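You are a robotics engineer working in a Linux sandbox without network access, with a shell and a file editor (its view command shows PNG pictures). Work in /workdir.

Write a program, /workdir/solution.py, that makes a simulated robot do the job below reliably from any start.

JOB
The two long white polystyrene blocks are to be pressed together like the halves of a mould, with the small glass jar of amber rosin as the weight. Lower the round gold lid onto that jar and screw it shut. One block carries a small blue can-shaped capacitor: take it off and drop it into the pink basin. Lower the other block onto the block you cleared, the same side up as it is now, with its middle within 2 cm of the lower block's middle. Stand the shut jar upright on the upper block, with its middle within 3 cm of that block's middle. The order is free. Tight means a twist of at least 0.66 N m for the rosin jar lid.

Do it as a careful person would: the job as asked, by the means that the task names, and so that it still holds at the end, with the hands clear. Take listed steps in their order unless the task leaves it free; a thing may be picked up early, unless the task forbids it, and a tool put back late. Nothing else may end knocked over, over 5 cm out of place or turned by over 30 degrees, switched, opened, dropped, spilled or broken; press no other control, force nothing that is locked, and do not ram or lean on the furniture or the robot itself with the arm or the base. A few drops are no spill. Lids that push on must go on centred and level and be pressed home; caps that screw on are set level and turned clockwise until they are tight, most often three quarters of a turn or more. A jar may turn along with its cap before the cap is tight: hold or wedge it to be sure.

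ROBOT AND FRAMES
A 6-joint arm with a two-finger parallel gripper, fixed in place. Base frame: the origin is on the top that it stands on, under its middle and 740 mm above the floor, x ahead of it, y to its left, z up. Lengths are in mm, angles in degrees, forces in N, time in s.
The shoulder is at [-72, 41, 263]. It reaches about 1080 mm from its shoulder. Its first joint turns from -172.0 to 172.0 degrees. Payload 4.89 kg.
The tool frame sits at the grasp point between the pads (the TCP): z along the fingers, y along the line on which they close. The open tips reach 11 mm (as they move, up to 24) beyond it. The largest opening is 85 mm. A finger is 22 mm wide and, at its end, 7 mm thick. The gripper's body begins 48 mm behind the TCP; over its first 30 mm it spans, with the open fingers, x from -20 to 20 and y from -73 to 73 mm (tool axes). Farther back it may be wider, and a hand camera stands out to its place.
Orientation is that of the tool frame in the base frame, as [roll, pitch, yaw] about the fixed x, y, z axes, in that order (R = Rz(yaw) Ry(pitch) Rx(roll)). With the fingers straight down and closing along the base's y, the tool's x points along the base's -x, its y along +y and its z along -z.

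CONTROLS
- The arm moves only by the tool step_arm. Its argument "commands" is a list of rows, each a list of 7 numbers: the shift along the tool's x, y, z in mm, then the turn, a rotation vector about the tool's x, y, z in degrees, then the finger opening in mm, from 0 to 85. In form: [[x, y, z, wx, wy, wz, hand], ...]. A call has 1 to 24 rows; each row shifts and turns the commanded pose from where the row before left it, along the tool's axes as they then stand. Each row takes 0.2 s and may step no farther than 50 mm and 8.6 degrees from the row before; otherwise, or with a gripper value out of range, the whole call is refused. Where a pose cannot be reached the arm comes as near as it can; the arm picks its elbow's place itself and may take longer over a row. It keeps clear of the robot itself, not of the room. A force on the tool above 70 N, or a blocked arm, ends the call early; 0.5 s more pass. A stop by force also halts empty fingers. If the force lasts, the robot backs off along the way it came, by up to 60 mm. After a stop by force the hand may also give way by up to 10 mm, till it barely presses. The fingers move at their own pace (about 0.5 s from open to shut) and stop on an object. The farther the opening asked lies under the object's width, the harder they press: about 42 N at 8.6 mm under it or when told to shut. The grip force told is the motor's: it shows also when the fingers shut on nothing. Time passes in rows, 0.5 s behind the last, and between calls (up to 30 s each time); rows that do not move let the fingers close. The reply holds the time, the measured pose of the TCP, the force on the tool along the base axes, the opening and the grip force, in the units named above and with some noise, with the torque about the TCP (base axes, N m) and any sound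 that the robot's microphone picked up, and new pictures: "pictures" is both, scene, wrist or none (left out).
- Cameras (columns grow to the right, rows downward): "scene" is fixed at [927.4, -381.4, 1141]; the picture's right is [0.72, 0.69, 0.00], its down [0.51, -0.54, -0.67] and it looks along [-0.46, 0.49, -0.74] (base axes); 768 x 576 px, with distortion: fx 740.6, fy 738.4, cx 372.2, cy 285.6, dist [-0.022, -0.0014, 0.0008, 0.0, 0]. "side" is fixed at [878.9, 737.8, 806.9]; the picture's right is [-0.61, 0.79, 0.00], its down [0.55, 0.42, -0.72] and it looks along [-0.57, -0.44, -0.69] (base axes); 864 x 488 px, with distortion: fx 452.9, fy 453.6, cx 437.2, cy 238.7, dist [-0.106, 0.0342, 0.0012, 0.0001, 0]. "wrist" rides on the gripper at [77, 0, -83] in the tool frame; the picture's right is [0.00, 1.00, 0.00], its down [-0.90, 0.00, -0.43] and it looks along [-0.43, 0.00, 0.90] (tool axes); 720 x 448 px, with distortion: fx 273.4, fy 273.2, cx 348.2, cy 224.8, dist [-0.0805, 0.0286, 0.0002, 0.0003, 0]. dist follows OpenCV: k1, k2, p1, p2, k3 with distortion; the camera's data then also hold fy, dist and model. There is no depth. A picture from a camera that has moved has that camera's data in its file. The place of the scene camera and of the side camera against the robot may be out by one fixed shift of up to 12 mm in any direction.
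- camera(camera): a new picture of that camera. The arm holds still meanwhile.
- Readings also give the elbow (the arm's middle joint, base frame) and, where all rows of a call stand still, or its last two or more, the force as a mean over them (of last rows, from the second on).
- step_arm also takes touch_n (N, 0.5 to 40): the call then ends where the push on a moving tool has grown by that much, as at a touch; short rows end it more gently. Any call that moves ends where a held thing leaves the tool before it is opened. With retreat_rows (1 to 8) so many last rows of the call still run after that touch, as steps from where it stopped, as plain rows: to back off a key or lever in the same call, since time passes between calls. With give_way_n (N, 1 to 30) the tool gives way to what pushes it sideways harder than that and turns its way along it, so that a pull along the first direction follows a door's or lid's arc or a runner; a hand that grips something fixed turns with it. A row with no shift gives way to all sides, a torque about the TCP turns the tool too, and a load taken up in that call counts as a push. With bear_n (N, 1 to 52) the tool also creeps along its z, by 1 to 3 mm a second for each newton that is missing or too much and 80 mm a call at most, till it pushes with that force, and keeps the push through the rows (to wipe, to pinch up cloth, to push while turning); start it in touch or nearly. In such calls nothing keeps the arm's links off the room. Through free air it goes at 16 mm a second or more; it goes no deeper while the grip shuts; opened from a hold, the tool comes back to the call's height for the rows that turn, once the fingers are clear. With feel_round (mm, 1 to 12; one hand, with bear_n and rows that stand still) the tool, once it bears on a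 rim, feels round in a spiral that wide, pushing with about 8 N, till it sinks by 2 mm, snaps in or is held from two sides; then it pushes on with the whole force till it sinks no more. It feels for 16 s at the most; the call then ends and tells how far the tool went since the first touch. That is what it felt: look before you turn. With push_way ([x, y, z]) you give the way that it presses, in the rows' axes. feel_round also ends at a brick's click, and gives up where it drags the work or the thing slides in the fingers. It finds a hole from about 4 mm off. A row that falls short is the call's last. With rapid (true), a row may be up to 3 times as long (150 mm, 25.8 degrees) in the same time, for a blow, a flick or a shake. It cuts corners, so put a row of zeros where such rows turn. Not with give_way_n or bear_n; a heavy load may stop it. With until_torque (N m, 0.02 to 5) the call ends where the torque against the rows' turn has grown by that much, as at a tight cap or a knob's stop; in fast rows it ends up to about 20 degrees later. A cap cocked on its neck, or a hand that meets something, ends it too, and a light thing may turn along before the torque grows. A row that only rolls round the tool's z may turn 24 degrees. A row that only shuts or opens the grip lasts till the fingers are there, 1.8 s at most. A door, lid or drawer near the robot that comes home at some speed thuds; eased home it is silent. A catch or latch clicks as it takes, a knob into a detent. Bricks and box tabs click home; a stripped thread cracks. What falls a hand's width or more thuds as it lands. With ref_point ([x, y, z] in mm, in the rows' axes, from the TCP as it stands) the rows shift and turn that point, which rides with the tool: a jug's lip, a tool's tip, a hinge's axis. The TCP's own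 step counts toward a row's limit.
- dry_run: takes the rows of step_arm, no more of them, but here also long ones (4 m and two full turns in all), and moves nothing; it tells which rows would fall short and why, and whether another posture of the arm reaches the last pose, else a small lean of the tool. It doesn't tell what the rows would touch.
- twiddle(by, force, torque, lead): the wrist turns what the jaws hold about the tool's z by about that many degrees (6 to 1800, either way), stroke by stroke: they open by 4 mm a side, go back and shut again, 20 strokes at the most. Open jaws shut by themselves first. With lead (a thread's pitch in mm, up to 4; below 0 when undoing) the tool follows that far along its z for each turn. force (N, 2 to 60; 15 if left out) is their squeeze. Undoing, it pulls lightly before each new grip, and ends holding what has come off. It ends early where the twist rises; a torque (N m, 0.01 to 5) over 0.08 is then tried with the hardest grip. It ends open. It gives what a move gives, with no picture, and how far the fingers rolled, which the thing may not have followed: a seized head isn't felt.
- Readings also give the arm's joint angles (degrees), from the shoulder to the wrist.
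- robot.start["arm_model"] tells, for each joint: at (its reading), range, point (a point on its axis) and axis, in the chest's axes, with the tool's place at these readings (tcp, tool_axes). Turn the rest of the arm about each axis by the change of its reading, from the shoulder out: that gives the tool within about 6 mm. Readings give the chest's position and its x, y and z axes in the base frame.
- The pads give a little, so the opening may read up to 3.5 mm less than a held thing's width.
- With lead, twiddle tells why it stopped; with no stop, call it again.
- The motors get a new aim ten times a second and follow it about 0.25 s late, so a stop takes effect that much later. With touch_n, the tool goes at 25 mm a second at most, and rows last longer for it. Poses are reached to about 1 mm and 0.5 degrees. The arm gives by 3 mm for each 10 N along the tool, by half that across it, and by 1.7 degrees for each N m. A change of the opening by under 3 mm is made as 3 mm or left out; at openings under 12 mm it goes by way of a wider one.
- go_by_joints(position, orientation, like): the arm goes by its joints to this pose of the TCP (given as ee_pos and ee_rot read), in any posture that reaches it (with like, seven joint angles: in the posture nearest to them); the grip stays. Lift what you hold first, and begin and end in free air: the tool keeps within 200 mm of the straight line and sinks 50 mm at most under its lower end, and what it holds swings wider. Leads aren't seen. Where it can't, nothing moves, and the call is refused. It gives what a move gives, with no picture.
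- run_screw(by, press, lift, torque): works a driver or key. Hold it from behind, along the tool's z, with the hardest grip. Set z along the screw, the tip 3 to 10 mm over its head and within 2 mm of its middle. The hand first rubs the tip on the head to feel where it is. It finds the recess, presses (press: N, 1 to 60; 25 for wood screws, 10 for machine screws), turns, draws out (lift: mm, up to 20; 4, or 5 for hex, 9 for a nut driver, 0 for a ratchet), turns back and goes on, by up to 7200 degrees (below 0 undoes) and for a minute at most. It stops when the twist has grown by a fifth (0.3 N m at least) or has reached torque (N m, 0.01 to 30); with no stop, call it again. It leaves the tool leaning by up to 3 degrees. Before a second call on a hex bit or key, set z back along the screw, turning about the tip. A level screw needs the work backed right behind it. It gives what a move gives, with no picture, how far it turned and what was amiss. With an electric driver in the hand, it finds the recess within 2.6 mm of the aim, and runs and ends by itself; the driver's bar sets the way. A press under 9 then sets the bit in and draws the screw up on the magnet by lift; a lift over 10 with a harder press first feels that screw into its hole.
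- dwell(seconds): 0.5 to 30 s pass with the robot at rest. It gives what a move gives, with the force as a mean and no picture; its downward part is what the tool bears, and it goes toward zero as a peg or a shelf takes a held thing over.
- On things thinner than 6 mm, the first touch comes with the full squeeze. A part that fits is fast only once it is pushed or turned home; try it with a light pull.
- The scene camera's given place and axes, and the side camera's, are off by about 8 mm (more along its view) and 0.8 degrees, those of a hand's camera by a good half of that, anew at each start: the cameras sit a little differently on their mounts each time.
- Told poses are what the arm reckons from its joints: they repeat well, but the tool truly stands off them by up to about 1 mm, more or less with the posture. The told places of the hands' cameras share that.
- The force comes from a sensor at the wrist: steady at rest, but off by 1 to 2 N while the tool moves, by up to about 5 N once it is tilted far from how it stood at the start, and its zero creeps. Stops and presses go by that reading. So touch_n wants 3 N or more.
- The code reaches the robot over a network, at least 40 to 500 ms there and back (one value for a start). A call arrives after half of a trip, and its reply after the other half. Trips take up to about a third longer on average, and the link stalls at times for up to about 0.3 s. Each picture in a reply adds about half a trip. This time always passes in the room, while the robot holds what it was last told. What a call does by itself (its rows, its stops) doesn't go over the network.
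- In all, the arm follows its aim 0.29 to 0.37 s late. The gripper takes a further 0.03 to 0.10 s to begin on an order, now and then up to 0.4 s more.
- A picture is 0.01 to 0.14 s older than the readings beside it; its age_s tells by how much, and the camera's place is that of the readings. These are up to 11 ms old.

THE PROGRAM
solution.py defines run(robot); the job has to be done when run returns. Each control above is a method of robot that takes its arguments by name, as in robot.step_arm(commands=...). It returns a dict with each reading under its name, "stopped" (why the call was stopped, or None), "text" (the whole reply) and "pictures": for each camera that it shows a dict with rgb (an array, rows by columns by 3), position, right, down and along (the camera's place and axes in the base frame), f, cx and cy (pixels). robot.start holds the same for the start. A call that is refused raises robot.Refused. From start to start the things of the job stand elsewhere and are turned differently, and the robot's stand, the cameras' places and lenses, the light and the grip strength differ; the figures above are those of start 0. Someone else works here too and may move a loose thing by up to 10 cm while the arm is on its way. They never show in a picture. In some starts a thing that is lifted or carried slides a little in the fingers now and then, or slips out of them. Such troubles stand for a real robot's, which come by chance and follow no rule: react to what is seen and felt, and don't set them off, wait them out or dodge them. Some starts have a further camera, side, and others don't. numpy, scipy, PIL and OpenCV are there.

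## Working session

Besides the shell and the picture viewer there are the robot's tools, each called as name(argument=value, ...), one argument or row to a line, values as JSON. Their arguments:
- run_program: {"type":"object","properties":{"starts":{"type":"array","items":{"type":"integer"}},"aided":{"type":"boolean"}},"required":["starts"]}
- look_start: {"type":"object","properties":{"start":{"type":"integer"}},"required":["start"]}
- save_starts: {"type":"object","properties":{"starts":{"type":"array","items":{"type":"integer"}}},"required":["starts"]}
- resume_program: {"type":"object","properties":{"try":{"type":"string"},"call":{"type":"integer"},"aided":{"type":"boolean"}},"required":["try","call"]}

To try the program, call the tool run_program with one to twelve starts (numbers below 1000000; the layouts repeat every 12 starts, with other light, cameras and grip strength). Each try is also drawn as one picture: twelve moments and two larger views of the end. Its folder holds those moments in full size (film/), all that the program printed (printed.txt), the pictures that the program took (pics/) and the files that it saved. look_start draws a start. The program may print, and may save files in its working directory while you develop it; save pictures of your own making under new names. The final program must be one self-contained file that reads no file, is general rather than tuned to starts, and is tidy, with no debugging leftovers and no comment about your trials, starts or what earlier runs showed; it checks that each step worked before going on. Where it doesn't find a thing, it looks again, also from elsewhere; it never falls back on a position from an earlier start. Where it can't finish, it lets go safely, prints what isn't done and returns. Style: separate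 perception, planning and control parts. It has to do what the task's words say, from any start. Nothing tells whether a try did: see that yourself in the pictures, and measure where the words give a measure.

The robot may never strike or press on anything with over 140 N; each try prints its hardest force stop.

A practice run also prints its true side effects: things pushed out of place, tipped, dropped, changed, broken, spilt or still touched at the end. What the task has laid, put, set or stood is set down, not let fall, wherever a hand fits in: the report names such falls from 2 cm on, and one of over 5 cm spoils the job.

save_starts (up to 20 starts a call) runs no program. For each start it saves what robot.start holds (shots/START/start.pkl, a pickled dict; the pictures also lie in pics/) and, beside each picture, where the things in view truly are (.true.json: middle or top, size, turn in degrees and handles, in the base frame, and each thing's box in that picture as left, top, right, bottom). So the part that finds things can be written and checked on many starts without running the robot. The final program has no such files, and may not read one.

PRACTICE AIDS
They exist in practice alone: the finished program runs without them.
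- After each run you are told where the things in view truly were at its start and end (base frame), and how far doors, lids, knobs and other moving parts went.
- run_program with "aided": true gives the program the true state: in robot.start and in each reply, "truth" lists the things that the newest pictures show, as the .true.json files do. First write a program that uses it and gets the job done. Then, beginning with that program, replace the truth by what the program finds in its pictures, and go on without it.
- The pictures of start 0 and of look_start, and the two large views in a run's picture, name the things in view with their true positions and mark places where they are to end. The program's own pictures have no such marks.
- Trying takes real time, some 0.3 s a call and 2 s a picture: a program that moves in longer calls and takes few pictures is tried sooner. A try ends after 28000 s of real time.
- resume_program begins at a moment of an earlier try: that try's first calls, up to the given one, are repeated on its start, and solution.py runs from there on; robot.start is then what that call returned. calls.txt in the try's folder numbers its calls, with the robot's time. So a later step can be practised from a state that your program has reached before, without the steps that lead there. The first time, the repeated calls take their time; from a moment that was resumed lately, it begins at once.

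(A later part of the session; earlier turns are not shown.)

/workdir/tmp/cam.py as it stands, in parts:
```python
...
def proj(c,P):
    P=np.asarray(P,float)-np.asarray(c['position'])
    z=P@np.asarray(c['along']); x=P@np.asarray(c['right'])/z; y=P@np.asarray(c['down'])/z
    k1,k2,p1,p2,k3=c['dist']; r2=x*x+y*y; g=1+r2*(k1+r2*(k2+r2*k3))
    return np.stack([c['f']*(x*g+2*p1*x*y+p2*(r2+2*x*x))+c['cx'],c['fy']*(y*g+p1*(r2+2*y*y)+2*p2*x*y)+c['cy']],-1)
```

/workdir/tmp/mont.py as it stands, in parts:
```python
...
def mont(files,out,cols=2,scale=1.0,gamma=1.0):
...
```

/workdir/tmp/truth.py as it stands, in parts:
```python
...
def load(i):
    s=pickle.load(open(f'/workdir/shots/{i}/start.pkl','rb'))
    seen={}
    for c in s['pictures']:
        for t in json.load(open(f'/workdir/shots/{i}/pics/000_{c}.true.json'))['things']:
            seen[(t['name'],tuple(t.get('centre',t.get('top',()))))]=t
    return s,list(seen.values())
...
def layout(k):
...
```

```bash
cd /workdir && cat solution.py && cat tmp/truth.py tmp/cam.py tmp/mont.py && ls runs/013_start12 runs/013_start12/pics
```

```text
import math, pickle
from dataclasses import dataclass, replace
import numpy as np
from scipy.spatial.transform import Rotation
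def wrap(a): return (a+180)%360-180
def direction(a): return np.array([math.cos(math.radians(a)),math.sin(math.radians(a))])
@dataclass(frozen=True)
class Pose:
    xy: np.ndarray
    z: float
    heading: float
    lean: float=0.
    @property
    def point(s): return np.array([*s.xy,s.z],float)
    @property
    def axes(s): return Rotation.from_euler('ZXY',[s.heading,180,s.lean],degrees=True).as_matrix()
def turn1(pose):
    w=(pose.point-242*pose.axes[:,2])[:2]-[60,0]
    return math.degrees(math.atan2(w[1],w[0])-math.asin(133.5/np.hypot(*w)))
def roll(pose): return wrap(turn1(pose)+180-pose.heading)
class Arm:
    def __init__(s,robot): s.robot=robot; s.state=robot.start; s.hand=85
    @property
    def axes(s): return Rotation.from_euler('xyz',s.state['ee_rot'],degrees=True).as_matrix()
    @property
    def pose(s):
        R=s.axes; h=math.degrees(math.atan2(R[0,1],-R[1,1])); p=s.state['ee_pos']
        return Pose(np.array(p[:2]),p[2],h,math.degrees(math.asin(R[:2,2]@direction(h))))
    def move(s,g,mm=45):
        a=s.pose; turn=(turn1(g)-turn1(a))-(roll(g)-s.state['joint angles'][-1]); turn+=wrap(g.heading-a.heading-turn)
        n=int(max(1,math.ceil(np.linalg.norm(g.point-a.point)/mm),math.ceil(math.hypot(turn,g.lean-a.lean)/8)))
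        p,R=a.point,s.axes; rows=[]
        for t in np.arange(1,n+1)/n:
            q=Pose(a.xy+t*(g.xy-a.xy),a.z+t*(g.z-a.z),a.heading+t*turn,a.lean+t*(g.lean-a.lean))
            rows.append([*map(float,R.T@(q.point-p)),*map(float,Rotation.from_matrix(R.T@q.axes).as_rotvec(degrees=True)),s.hand]); p,R=q.point,q.axes
        for i in range(0,n,24): s.state=s.robot.step_arm(commands=rows[i:i+24])

TAB={(448.0, 497.0): ([403.0, 403.0], -135.0, [242.0, 265.0], [428.0, 11.0]), (197.0, 737.0): ([0.0, 670.0], -90.0, [0.0, 410.0], [295.0, 410.0]), (960.0, 105.0): ([770.0, 0.0], -180.0, [419.0, 35.0], [510.0, -295.0]), (421.0, 481.0): ([368.0, 368.0], -135.0, [263.0, 287.0], [392.0, -24.0]), (469.0, 532.0): ([368.0, 368.0], -135.0, [276.0, 286.0], [392.0, -24.0]), (786.0, 93.0): ([670.0, 0.0], -180.0, [460.0, 4.0], [410.0, -295.0]), (459.0, 583.0): ([403.0, 403.0], -135.0, [271.0, 255.0], [428.0, 11.0]), (590.0, -715.0): ([544.0, -544.0], 135.0, [301.0, -234.0], [152.0, -569.0]), (564.0, 404.0): ([368.0, 368.0], -135.0, [269.0, 301.0], [392.0, -24.0]), (813.0, 58.0): ([570.0, 0.0], -180.0, [424.0, 7.0], [310.0, -295.0]), (113.0, 644.0): ([0.0, 520.0], -90.0, [2.0, 435.0], [295.0, 260.0]), (791.0, -95.0): ([670.0, 0.0], -180.0, [466.0, 27.0], [410.0, -295.0])}

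def run(robot):
    a=Arm(robot); log=[]
    T=robot.start['truth']; j=[t for t in T if t['name']=='rosin jar']; b=[t['centre'][:2] for t in T if 'block' in t['name']]
    jar=min(TAB,key=lambda k:(np.hypot(*(np.array(k)-j[0]['centre'][:2])) if j else 0)+min(np.hypot(*(np.array(TAB[k][2])-q)) for q in b))
    low,yaw,up,basin=[np.array(v) for v in TAB[jar]]; jar=np.array(jar); h=float(yaw)
    lid=low-250*direction(h)+50*direction(h+90)
    def snap(tag,p):
        a.move(p); o=robot.camera(camera='wrist'); log.append((tag,{k:a.state[k] for k in('ee_pos','ee_rot','opening')},o['pictures']['wrist'],o['truth']))
    snap('over0',Pose(low,340,h))
    snap('over90',Pose(low,340,h+90))
    snap('cap90',Pose(low,215,h+90))
    snap('cap270',Pose(low,215,h-90))
    snap('upper',Pose(up,230,h-90))
    a.move(Pose(up,280,h-90))
    snap('basin',Pose(basin,280,h-90))
    snap('far',Pose(low-70*direction(h),240,h))
    r=np.hypot(*(jar-[60,0]))
    if r<830: snap('jar',Pose(jar+77*direction(h+180)*0-77*direction(h+90),165,h+90))
    else: snap('jar',Pose(jar+77*direction(h),165,h+165))
    r=np.hypot(*(lid-[60,0])); p=lid+direction(h)*max(0,r-860)
    a.move(Pose(p,165,h)); snap('lid',Pose(p,110,h))
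    pickle.dump(log,open('log.pkl','wb'))
import json,pickle,glob,os,numpy as np
def load(i):
    s=pickle.load(open(f'/workdir/shots/{i}/start.pkl','rb'))
    seen={}
    for c in s['pictures']:
        for t in json.load(open(f'/workdir/shots/{i}/pics/000_{c}.true.json'))['things']:
            seen[(t['name'],tuple(t.get('centre',t.get('top',()))))]=t
    return s,list(seen.values())
def starts(): return sorted(int(os.path.basename(d)) for d in glob.glob('/workdir/shots/*'))
def layout(k):
    out={}
    for i in starts():
        if i%12!=k%12: continue
        s,T=load(i)
        for t in T:
            n=t['name']
            if n=='polystyrene packing block': out.setdefault('blocks',{})[tuple(t['centre'])]=t
            else: out[n]=t
    cap=np.array(out['dead capacitor']['centre'])
    bl=sorted(out['blocks'].values(),key=lambda t:np.linalg.norm(np.array(t['centre'])-cap))
    out['lower'],out['upper']=bl[0],bl[1]
    return out
import numpy as np,cv2
def proj(c,P):
    P=np.asarray(P,float)-np.asarray(c['position'])
    z=P@np.asarray(c['along']); x=P@np.asarray(c['right'])/z; y=P@np.asarray(c['down'])/z
    k1,k2,p1,p2,k3=c['dist']; r2=x*x+y*y; g=1+r2*(k1+r2*(k2+r2*k3))
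    return np.stack([c['f']*(x*g+2*p1*x*y+p2*(r2+2*x*x))+c['cx'],c['fy']*(y*g+p1*(r2+2*y*y)+2*p2*x*y)+c['cy']],-1)
import sys,cv2,numpy as np
def mont(files,out,cols=2,scale=1.0,gamma=1.0):
    ims=[cv2.imread(f) if isinstance(f,str) else f for f in files]
    h=max(i.shape[0] for i in ims); w=max(i.shape[1] for i in ims)
    ims=[cv2.copyMakeBorder(i,0,h-i.shape[0],0,w-i.shape[1],cv2.BORDER_CONSTANT) for i in ims]
    while len(ims)%cols: ims.append(np.zeros_like(ims[0]))
    m=np.vstack([np.hstack(ims[k:k+cols]) for k in range(0,len(ims),cols)])
    if scale!=1: m=cv2.resize(m,None,fx=scale,fy=scale,interpolation=cv2.INTER_AREA if scale<1 else cv2.INTER_CUBIC)
    if gamma!=1: m=(255*(m/255.)**gamma).astype(np.uint8)
    cv2.imwrite(out,m)
if __name__=='__main__':
    mont(sys.argv[4:],sys.argv[1],int(sys.argv[2]),float(sys.argv[3]))
runs/013_start12:
calls.txt
film
film.png
log.pkl
pics
printed.txt
solution.py

runs/013_start12/pics:
000_scene.json
000_scene.png
000_side.json
000_side.png
000_wrist.json
000_wrist.png
002_wrist.json
002_wrist.png
005_wrist.json
005_wrist.png
007_wrist.json
007_wrist.png
010_wrist.json
010_wrist.png
012_wrist.json
012_wrist.png
016_wrist.json
016_wrist.png
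018_wrist.json
018_wrist.png
021_wrist.json
021_wrist.png
024_wrist.json
024_wrist.png
```

```bash
cd /workdir && python3 tmp/mont.py tmp/a.png 3 0.85 runs/013_start12/pics/0{02,05,07,10,12,16,18,21,24}_wrist.png && python3 tmp/mont.py tmp/b.png 2 1 runs/013_start12/pics/000_{scene,side}.png
```

```text
(no output)
```

View /workdir/tmp/a.png

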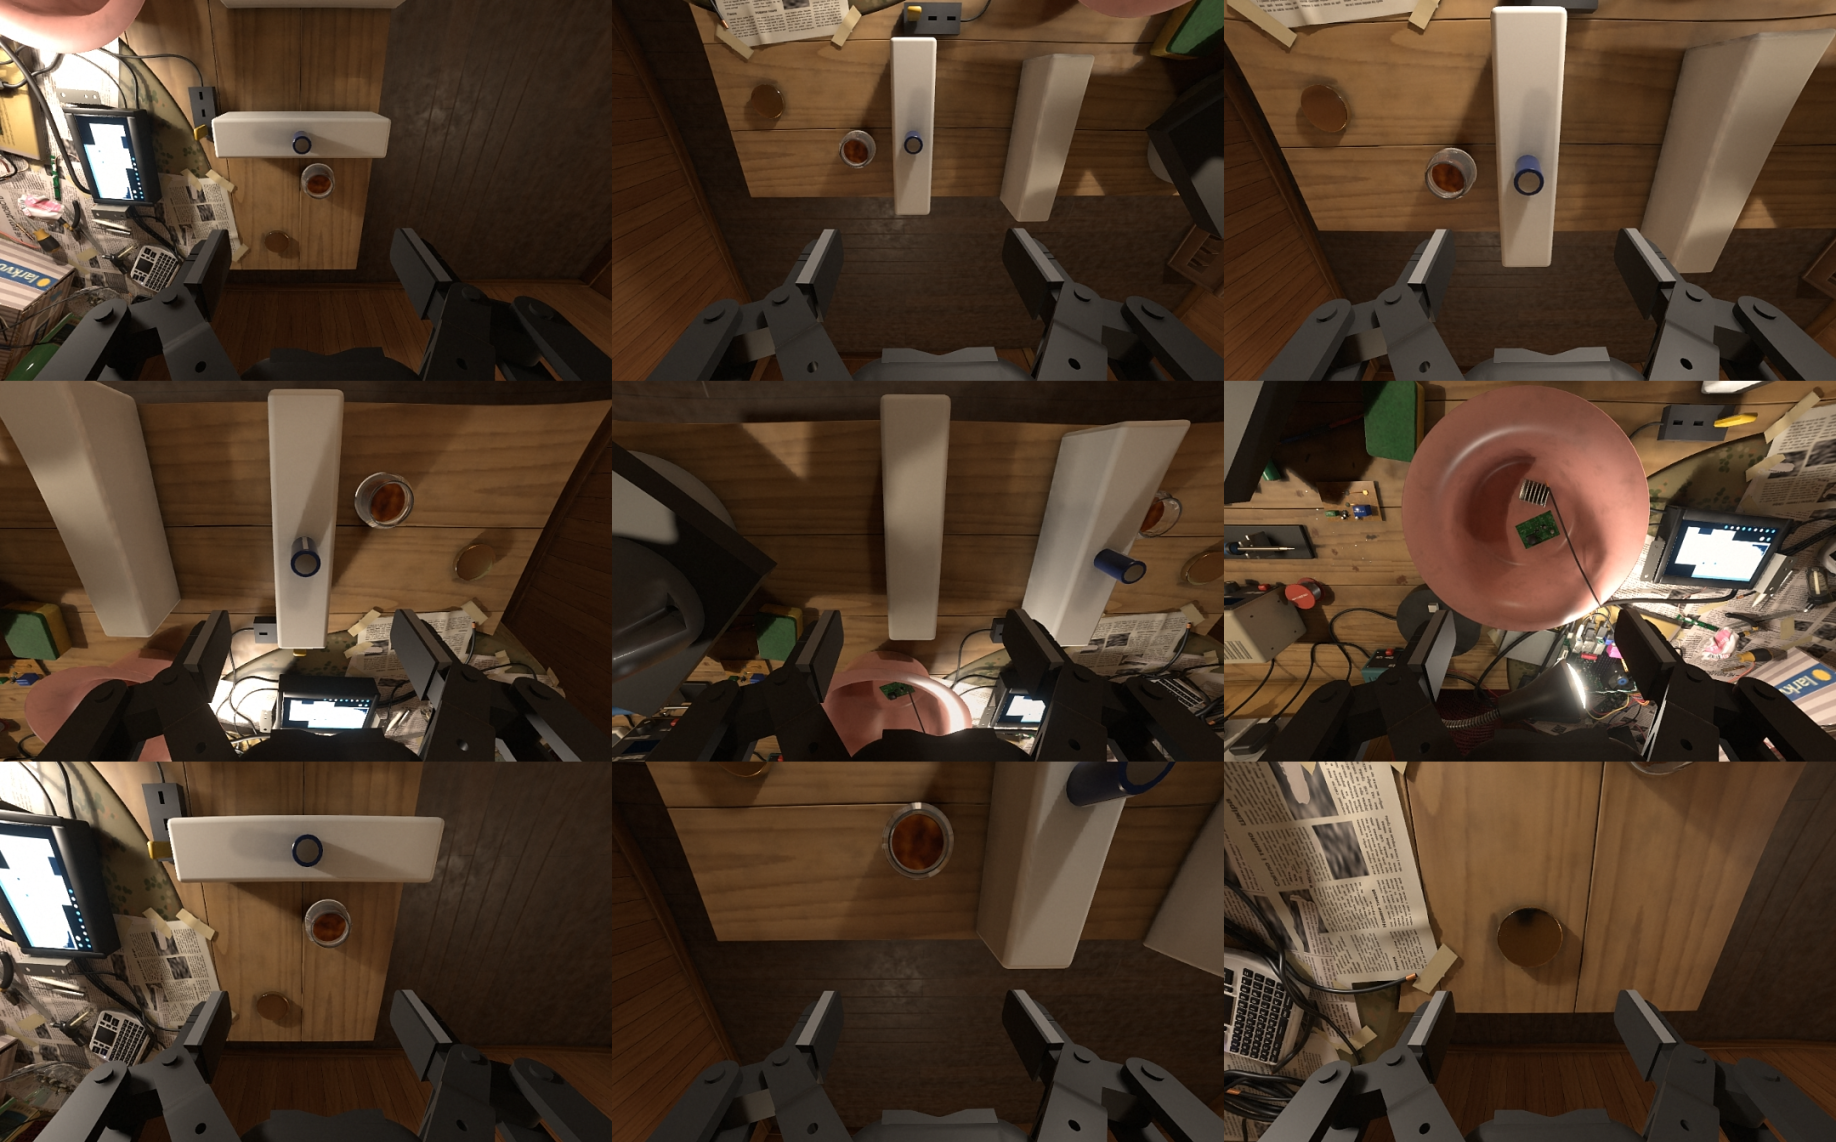

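View /workdir/tmp/b.png

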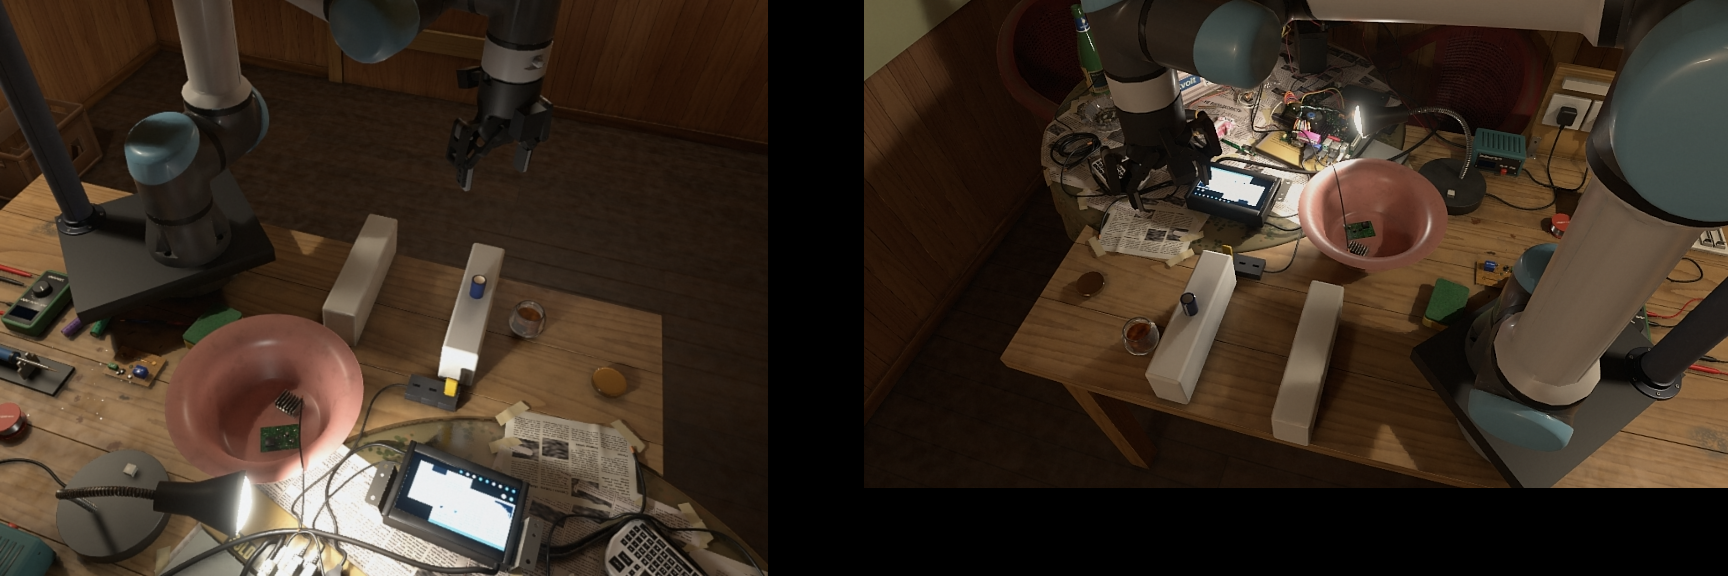

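```bash
cd /workdir && cat > tmp/ds.py <<'E'
import pickle,sys,numpy as np,cv2
sys.path.insert(0,'/workdir/tmp')
from mont import mont
def log(i): return {t[0]:t[1:] for t in pickle.load(open(f'/workdir/runs/013_start{i}/log.pkl','rb'))}
if __name__=='__main__':
    tag=sys.argv[1]
    mont([log(i)[tag][1]['rgb'][:,:,::-1].copy() for i in range(12,24)],sys.argv[2],3,0.85)
E
python3 tmp/ds.py over90 tmp/a.png; python3 tmp/ds.py far tmp/b.png
```

```text
(no output)
```

View /workdir/tmp/a.png

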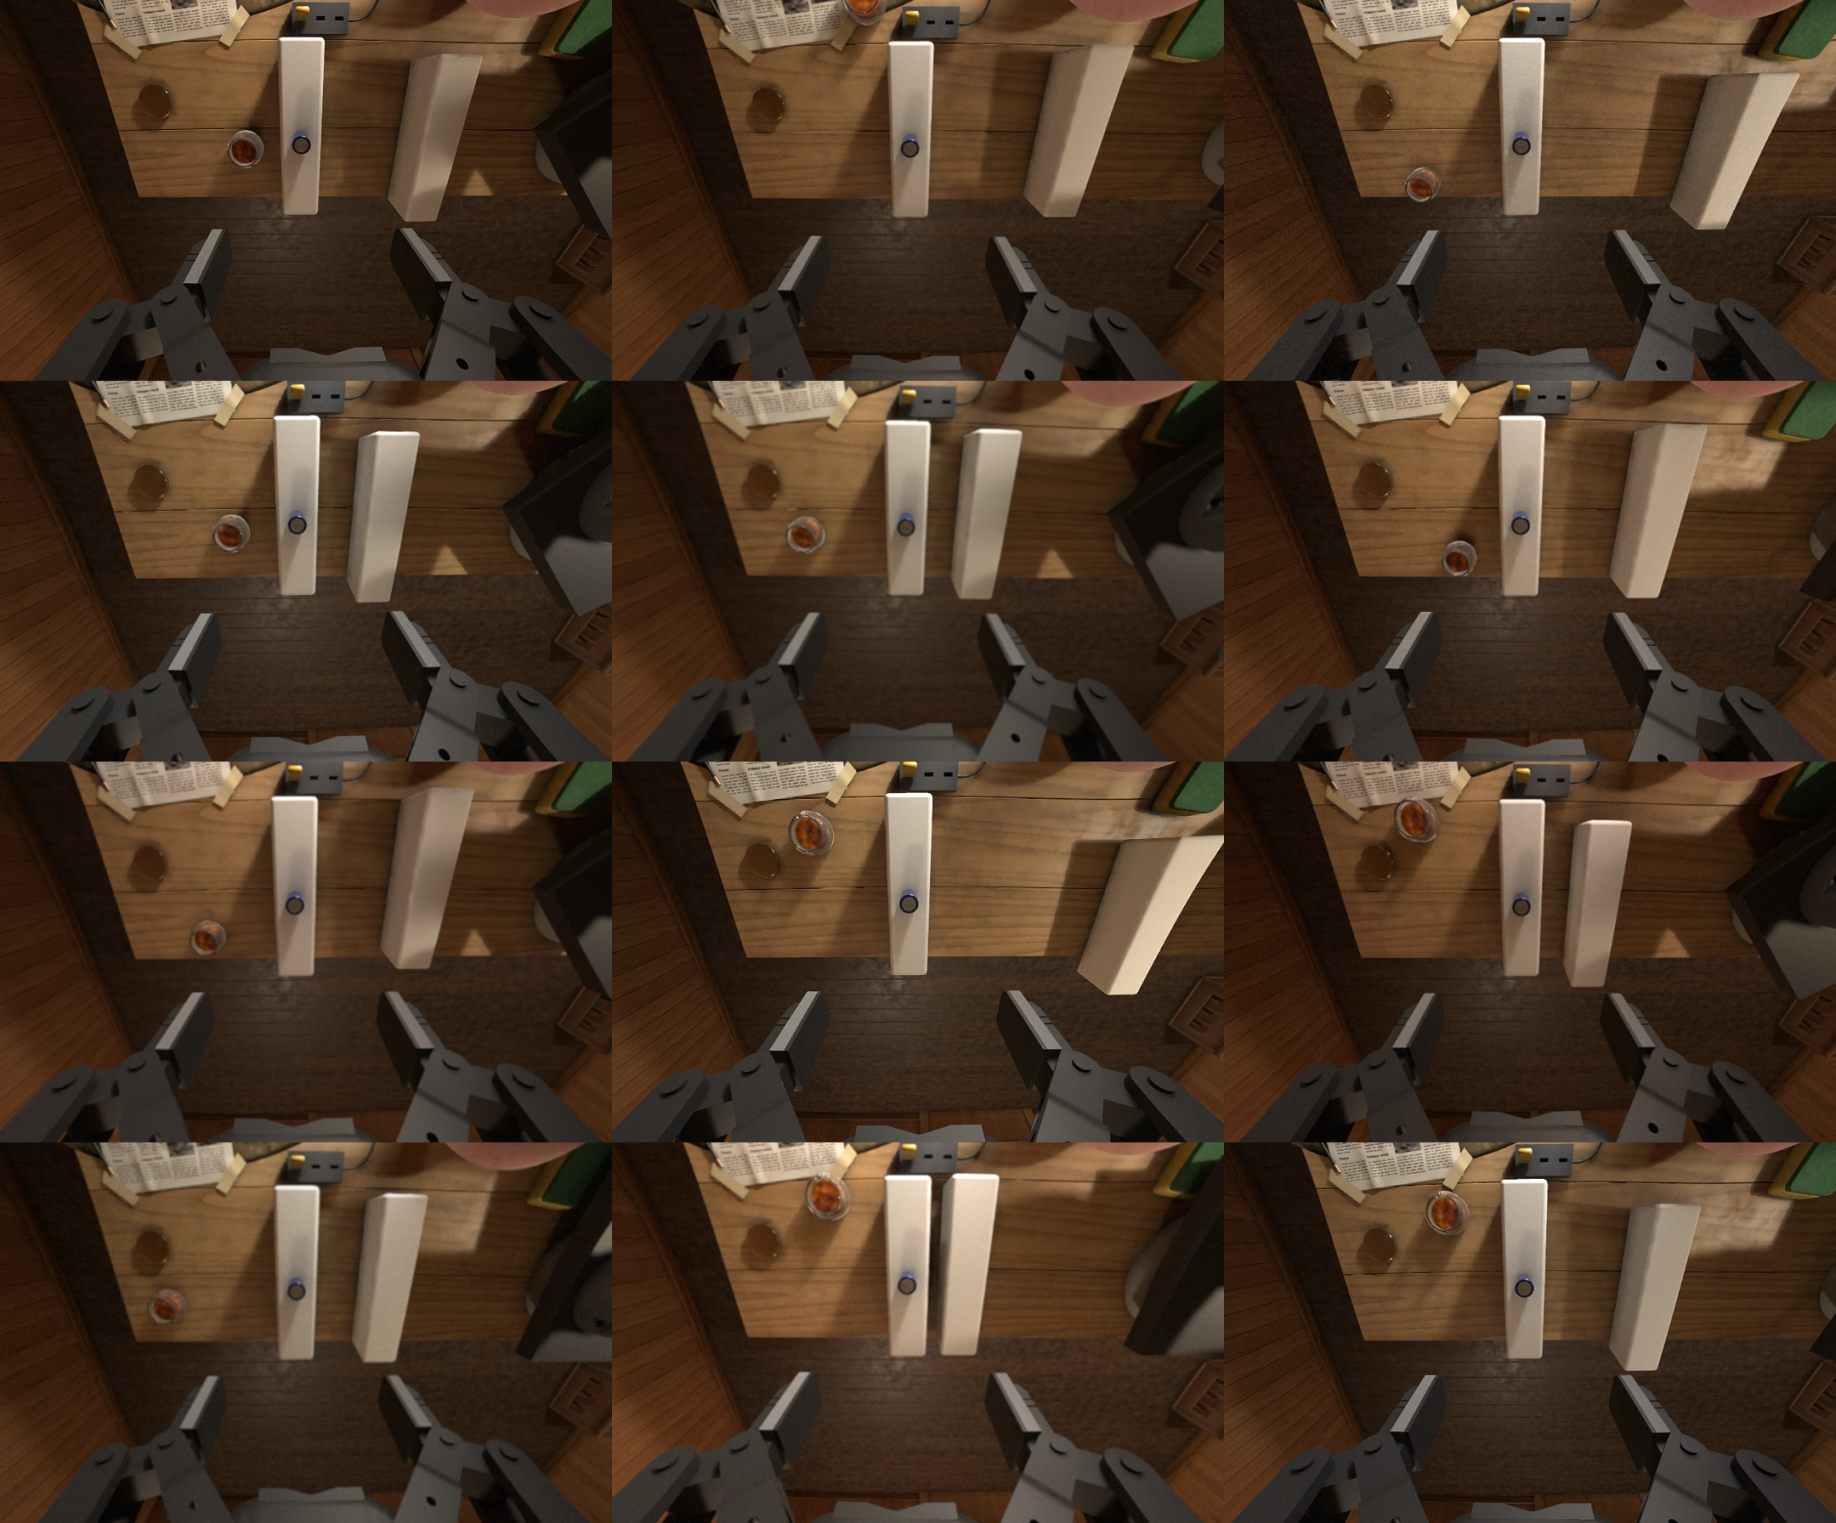

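View /workdir/tmp/b.png

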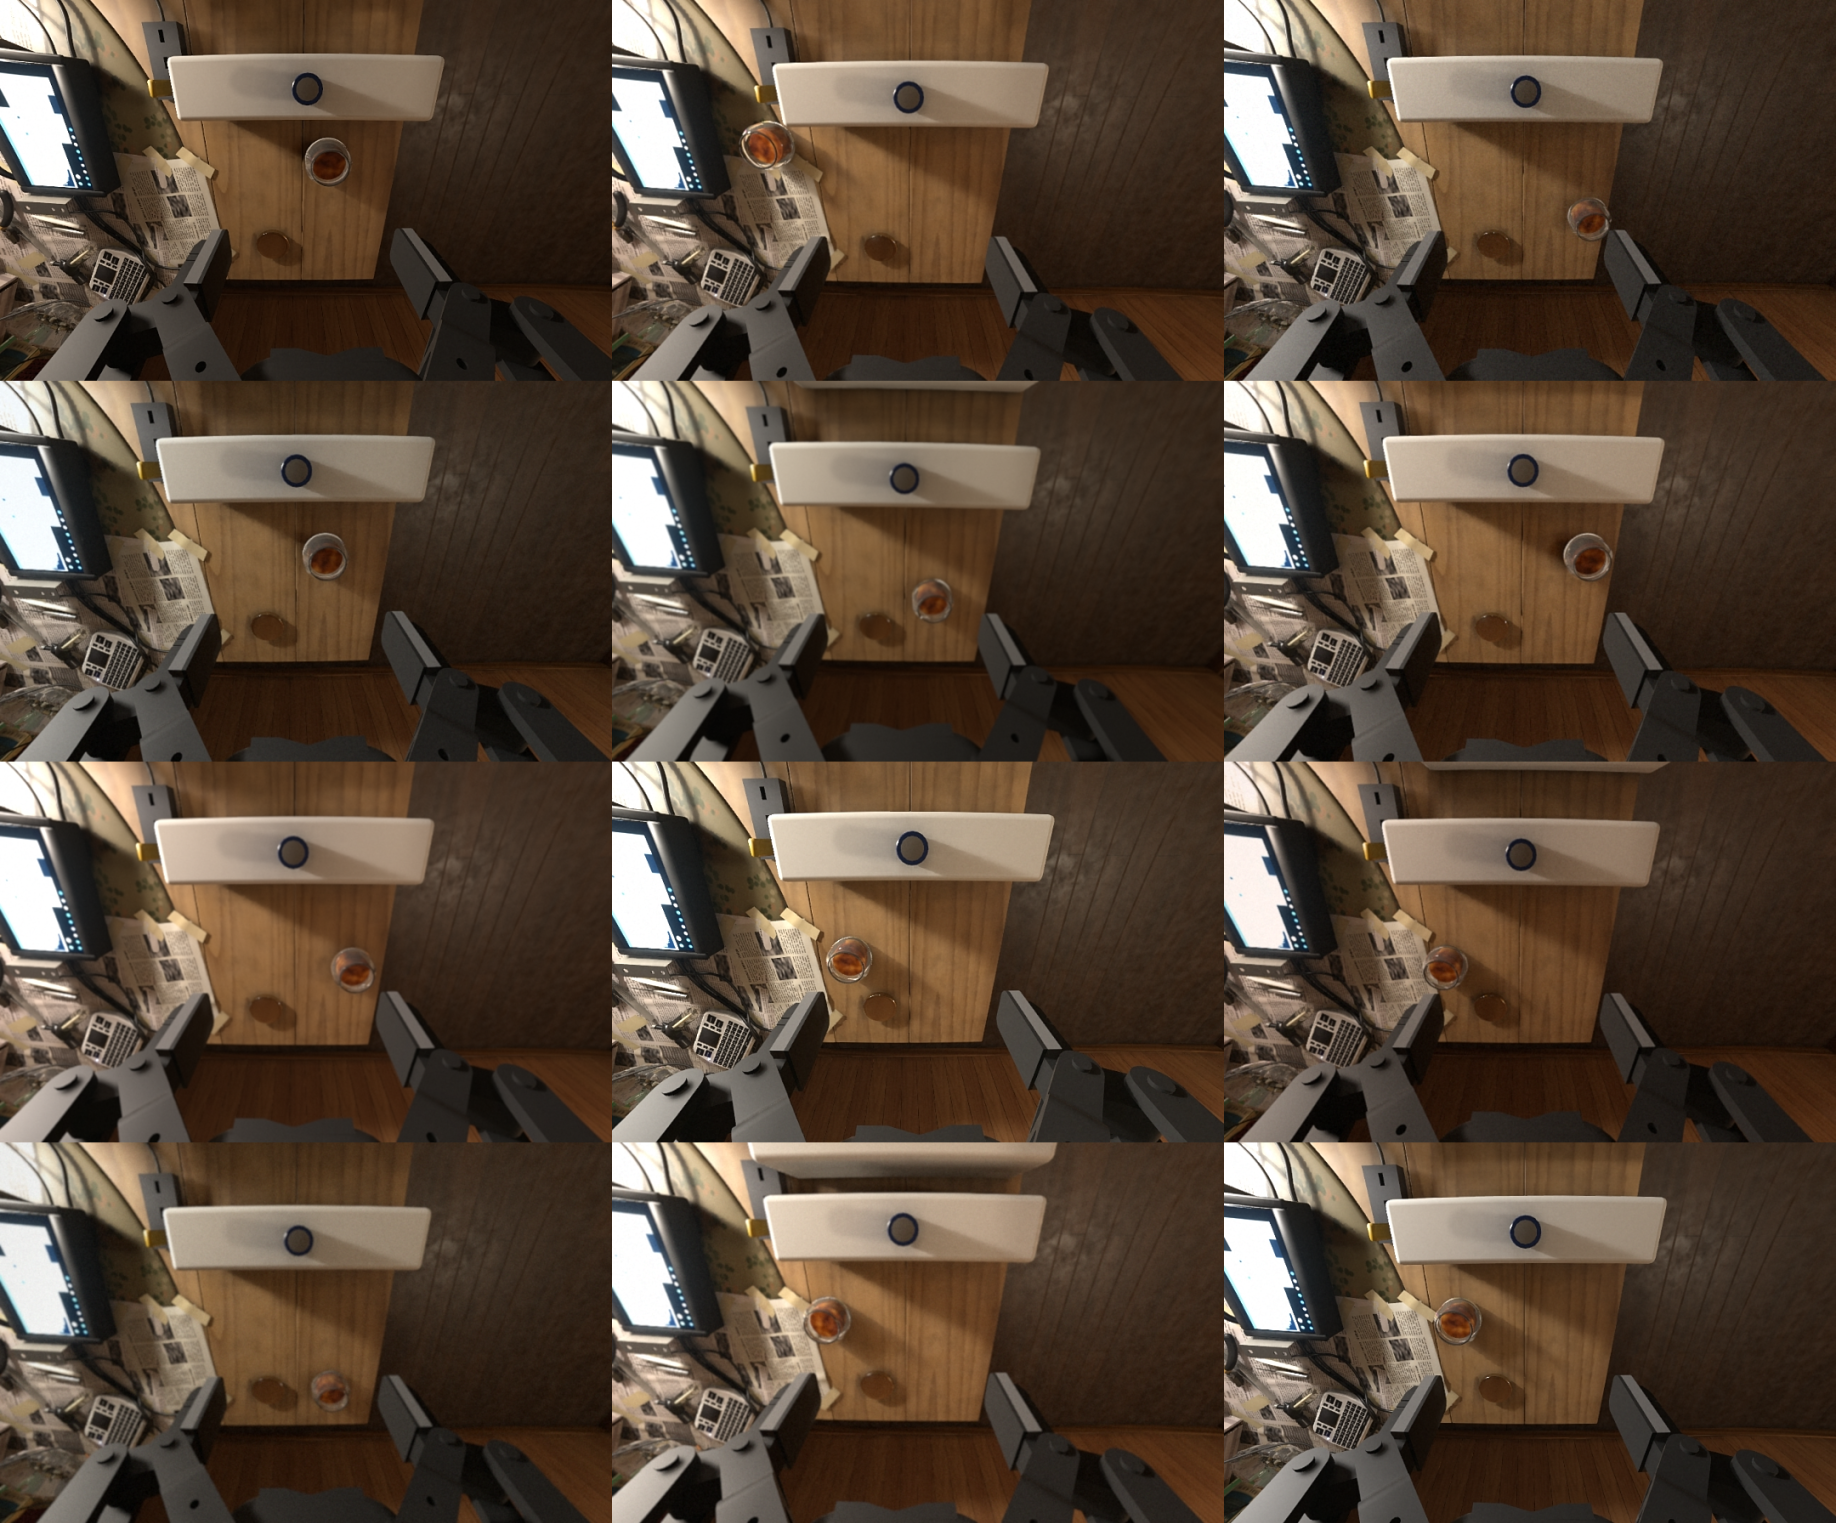

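```bash
cd /workdir
cat > tmp/crop.py <<'E'
import sys,numpy as np,cv2
sys.path.insert(0,'/workdir/tmp')
from ds import log,mont
from cam import proj
from truth import layout
def rect(pic,c,z,half,mm,img=None):
    g=np.arange(-half,half,mm); X,Y=np.meshgrid(c[0]+g,c[1]-g)
    uv=proj(pic,np.stack([X,Y,np.full_like(X,z)],-1)).astype(np.float32)
    return cv2.remap(pic['rgb'] if img is None else img,uv[...,0],uv[...,1],cv2.INTER_CUBIC)
if __name__=='__main__':
    L=layout(0); print({k:(v.get('centre'),v.get('size')) for k,v in L.items() if 'lid' in k or 'jar' in k})
    ims=[]
    for tag in ('over0','over90','cap90','far','lid'):
      for f in (0,1):
        for i in range(12,24):
            st,p,T=log(i)[tag]; L=layout(i); c=[v for k,v in L.items() if 'lid' in k][0]['centre']
            r=rect(p,c,9,55,0.75).astype(np.float32)
            if f:
                l=np.log(cv2.GaussianBlur(r,(0,0),1).clip(0)+8); v=(l[...,2]-l[...,0]); r=np.repeat(((v+1.5)*220)[...,None],3,-1)
            else: r=r*1.5
            ims.append(r.clip(0,255).astype(np.uint8)[:,:,::-1].copy())
    mont(ims,'tmp/a.png',12)
E
python3 tmp/crop.py
```

```text
{'rosin jar': ([448.0, 497.0, 21.0], [64.0, 64.0, 41.0]), 'rosin jar lid': ([615.0, 545.0, 5.0], [57.0, 57.0, 9.0])}Traceback (most recent call last):
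  File "/workdir/tmp/crop.py", line 16, in <module>
    st,p,T=log(i)[tag]; L=layout(i); c=[v for k,v in L.items() if 'lid' in k][0]['centre']
                                       ~~~~~~~~~~~~~~~~~~~~~~~~~~~~~~~~~~~~~~^^^
IndexError: list index out of range
```

View /workdir/tmp/a.png

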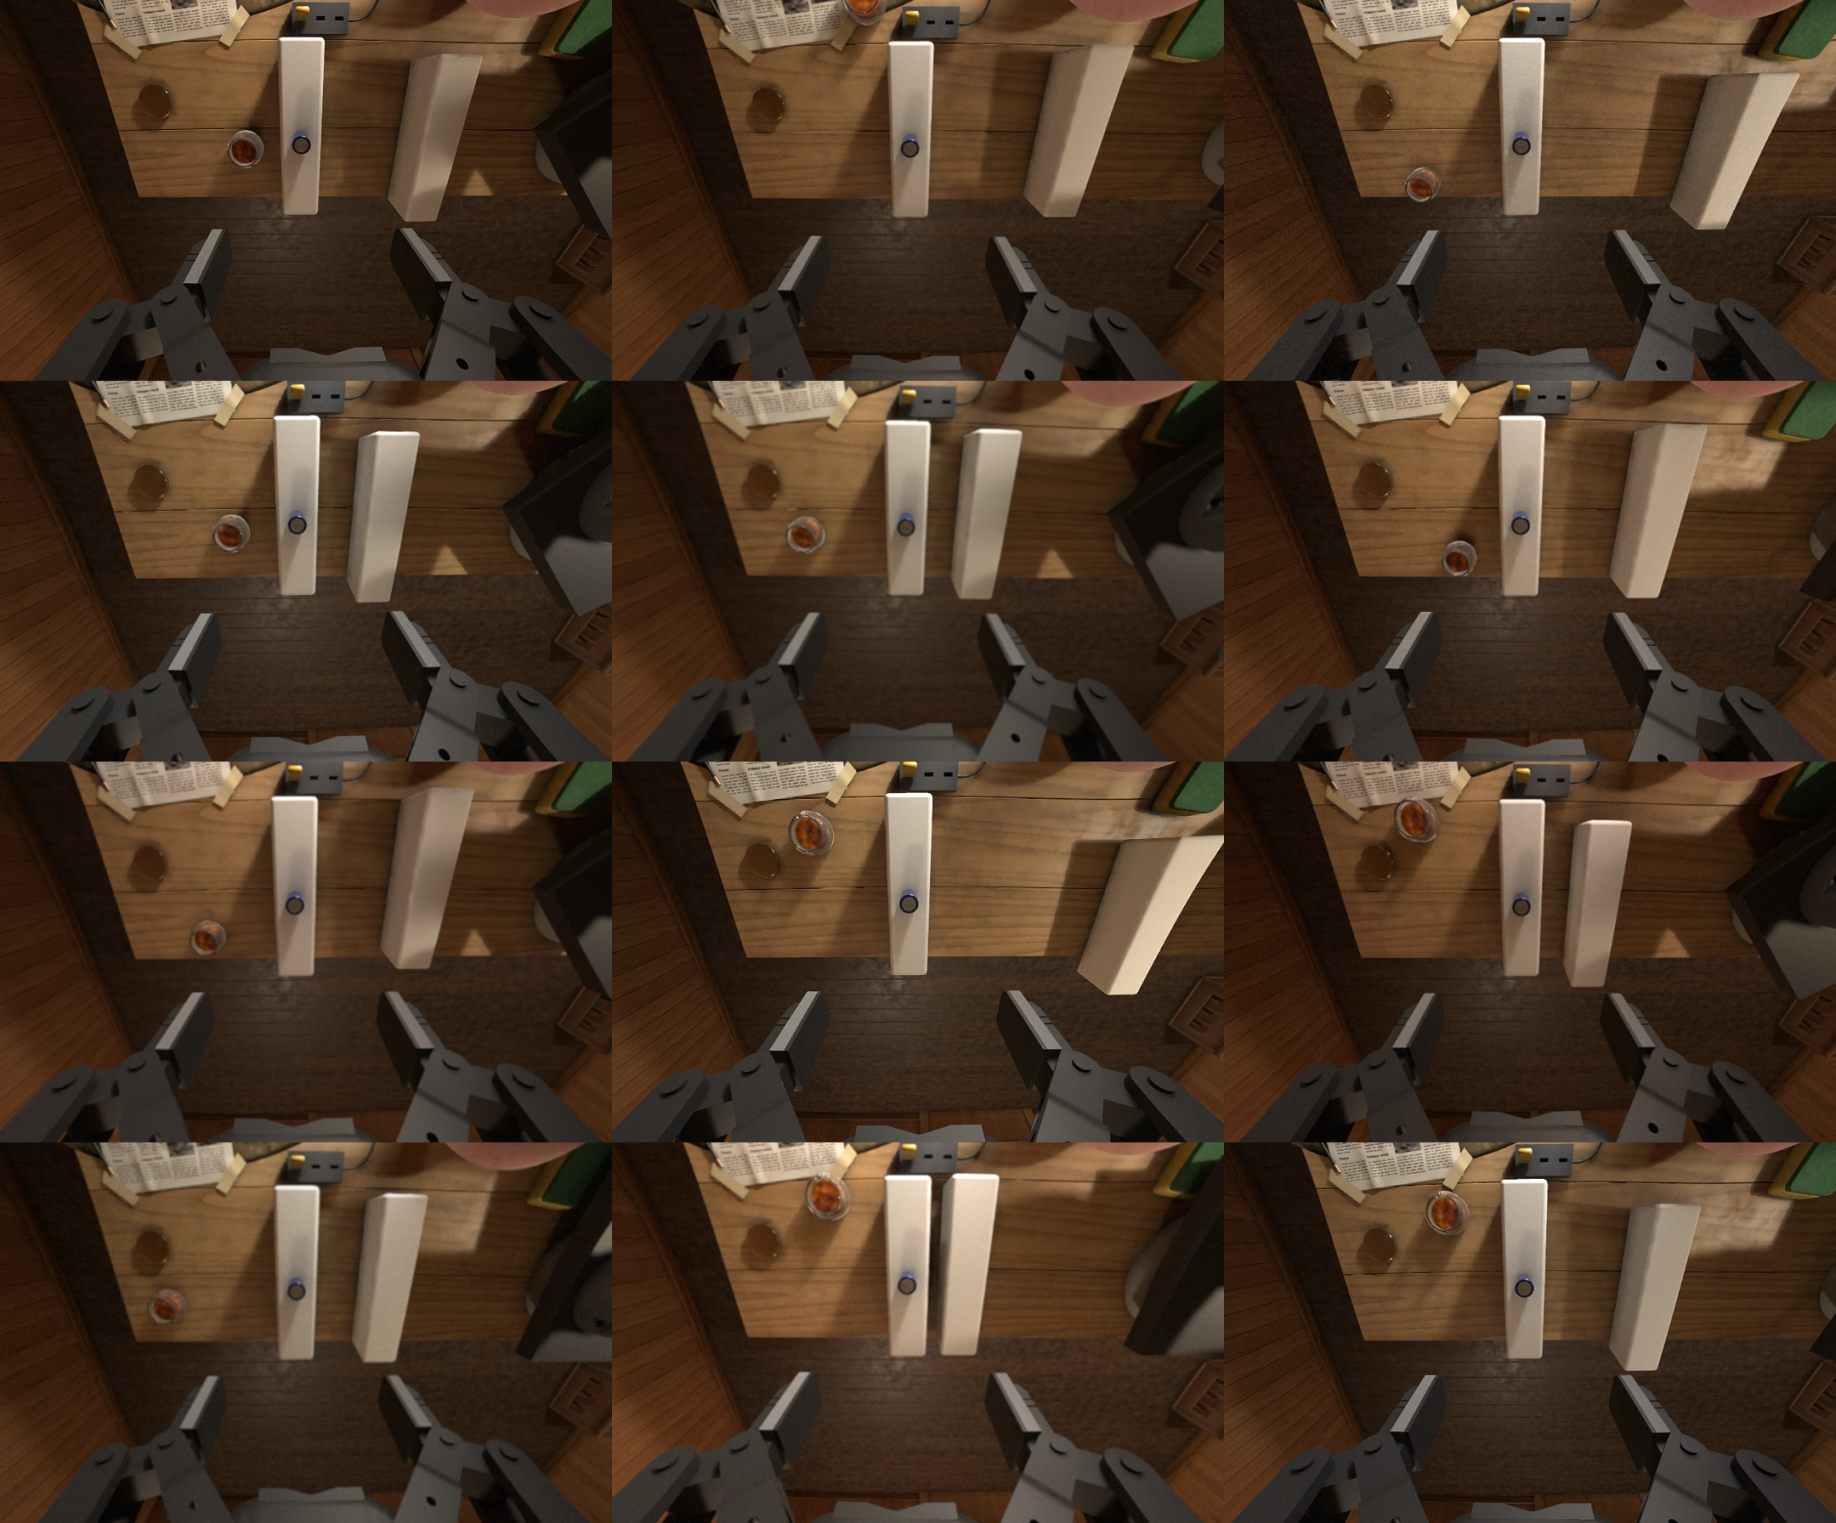

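```bash
cd /workdir && cat > tmp/mk_truth.py <<'E'
import sys,pickle,numpy as np
sys.path.insert(0,'/workdir/tmp')
from truth import layout
from ds import log
out={}
for k in range(12):
    L=layout(k); o={}
    for n,key in(('lower','lower'),('upper','upper'),('rosin jar','jar'),('scrap basin','basin'),('dead capacitor','cap'),('rosin jar lid','lid')):
        if n in L: o[key]=np.array(L[n]['centre'][:2],float)
    o['yaw']=L['lower'].get('yaw',L['lower'].get('turn'))
    if k==0: print(L['lower'], log(12)['lid'][2][:3])
    for tag,(st,p,T) in log(12+k).items():
        for t in T:
            if t['name']=='rosin jar lid':
                if 'lid' in o and np.abs(o['lid']-t['centre'][:2]).max()>1.1: print('moved',k,tag,t['centre'])
                o.setdefault('lid',np.array(t['centre'][:2],float))
            if t['name']=='rosin jar' and np.abs(o['jar']-t['centre'][:2]).max()>1.1: print('jar moved',k,tag,t['centre'])
            if 'block' in t['name'] and min(np.abs(o[b]-t['centre'][:2]).max() for b in('lower','upper'))>1.1: print('block moved',k,tag,t['centre'])
    out[k]=o; print(k,o)
pickle.dump(out,open('tmp/truth.pkl','wb'))
E
python3 tmp/mk_truth.py | cut -c1-420
```

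```text
{'name': 'polystyrene packing block', 'centre': [403.0, 403.0, 45.0], 'size': [60.0, 260.0, 90.0], 'yaw': -135.0, 'tilt': 0, 'foot_top_z': [0.0, 90.0], 'box': [518, 171, 571, 295]} [{'name': 'rosin jar', 'centre': [448.0, 497.0, 21.0], 'size': [64.0, 64.0, 41.0], 'yaw': -136.0, 'tilt': 0, 'foot_top_z': [0.0, 41.0]}, {'name': 'dead capacitor', 'centre': [403.0, 403.0, 108.0], 'size': [25.0, 25.0, 36.0], 'yaw': -135.0,
0 {'lower': array([403., 403.]), 'upper': array([242., 265.]), 'jar': array([448., 497.]), 'basin': array([428.,  11.]), 'cap': array([403., 403.]), 'lid': array([615., 545.]), 'yaw': -135.0}
1 {'lower': array([  0., 670.]), 'upper': array([  0., 410.]), 'jar': array([197., 737.]), 'basin': array([295., 410.]), 'cap': array([  0., 670.]), 'yaw': -90.0, 'lid': array([ 50., 920.])}
2 {'lower': array([770.,   0.]), 'upper': array([419.,  35.]), 'jar': array([960., 105.]), 'basin': array([ 510., -295.]), 'cap': array([770.,   0.]), 'yaw': -180.0, 'lid': array([1020.,  -50.])}
3 {'lower': array([368., 368.]), 'upper': array([263., 287.]), 'jar': array([421., 481.]), 'basin': array([392., -24.]), 'cap': array([368., 368.]), 'yaw': -135.0, 'lid': array([580., 509.])}
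4 {'lower': array([368., 368.]), 'upper': array([276., 286.]), 'jar': array([469., 532.]), 'basin': array([392., -24.]), 'cap': array([368., 368.]), 'yaw': -135.0, 'lid': array([580., 509.])}
5 {'lower': array([670.,   0.]), 'upper': array([460.,   4.]), 'jar': array([786.,  93.]), 'basin': array([ 410., -295.]), 'cap': array([670.,   0.]), 'yaw': -180.0, 'lid': array([920., -50.])}
6 {'lower': array([403., 403.]), 'upper': array([271., 255.]), 'jar': array([459., 583.]), 'basin': array([428.,  11.]), 'cap': array([403., 403.]), 'yaw': -135.0, 'lid': array([615., 545.])}
7 {'lower': array([ 544., -544.]), 'upper': array([ 301., -234.]), 'jar': array([ 590., -715.]), 'basin': array([ 152., -569.]), 'cap': array([ 544., -544.]), 'yaw': 135.0, 'lid': array([ 686., -757.])}
8 {'lower': array([368., 368.]), 'upper': array([269., 301.]), 'jar': array([564., 404.]), 'basin': array([392., -24.]), 'cap': array([368., 368.]), 'yaw': -135.0, 'lid': array([580., 509.])}
9 {'lower': array([570.,   0.]), 'upper': array([424.,   7.]), 'jar': array([813.,  58.]), 'basin': array([ 310., -295.]), 'cap': array([570.,   0.]), 'yaw': -180.0, 'lid': array([820., -50.])}
10 {'lower': array([  0., 520.]), 'upper': array([  2., 435.]), 'jar': array([113., 644.]), 'basin': array([295., 260.]), 'cap': array([  0., 520.]), 'lid': array([ 50., 770.]), 'yaw': -90.0}
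11 {'lower': array([670.,   0.]), 'upper': array([466.,  27.]), 'jar': array([791., -95.]), 'basin': array([ 410., -295.]), 'cap': array([670.,   0.]), 'lid': array([920., -50.]), 'yaw': -180.0}
```

```bash
cd /workdir && cat > tmp/crop.py <<'E'
import sys,pickle,numpy as np,cv2
sys.path.insert(0,'/workdir/tmp')
from ds import log,mont
from cam import proj
TR=pickle.load(open('/workdir/tmp/truth.pkl','rb'))
def rect(pic,c,z,half,mm,img=None):
    g=np.arange(-half,half,mm); X,Y=np.meshgrid(c[0]+g,c[1]-g)
    uv=proj(pic,np.stack([X,Y,np.full_like(X,z)],-1)).astype(np.float32)
    return cv2.remap(pic['rgb'] if img is None else img,uv[...,0],uv[...,1],cv2.INTER_CUBIC)
if __name__=='__main__':
    ims=[]; D={i:log(i) for i in range(12,24)}
    for tag in ('over90','cap90','far','lid'):
      for f in (0,1):
        for i in range(12,24):
            st,p,T=D[i][tag]; c=TR[i%12]['lid']
            r=rect(p,c,9,55,0.75).astype(np.float32)
            if f:
                l=np.log(cv2.GaussianBlur(r,(0,0),1).clip(0)+4); v=(l[...,2]-l[...,0]); r=np.repeat(((v+1.7)*220)[...,None],3,-1)
            else: r=r*1.5
            ims.append(r.clip(0,255).astype(np.uint8)[:,:,::-1].copy())
    mont(ims,'tmp/a.png',12)
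E
python3 tmp/crop.py && echo ok
```

```text
ok
```

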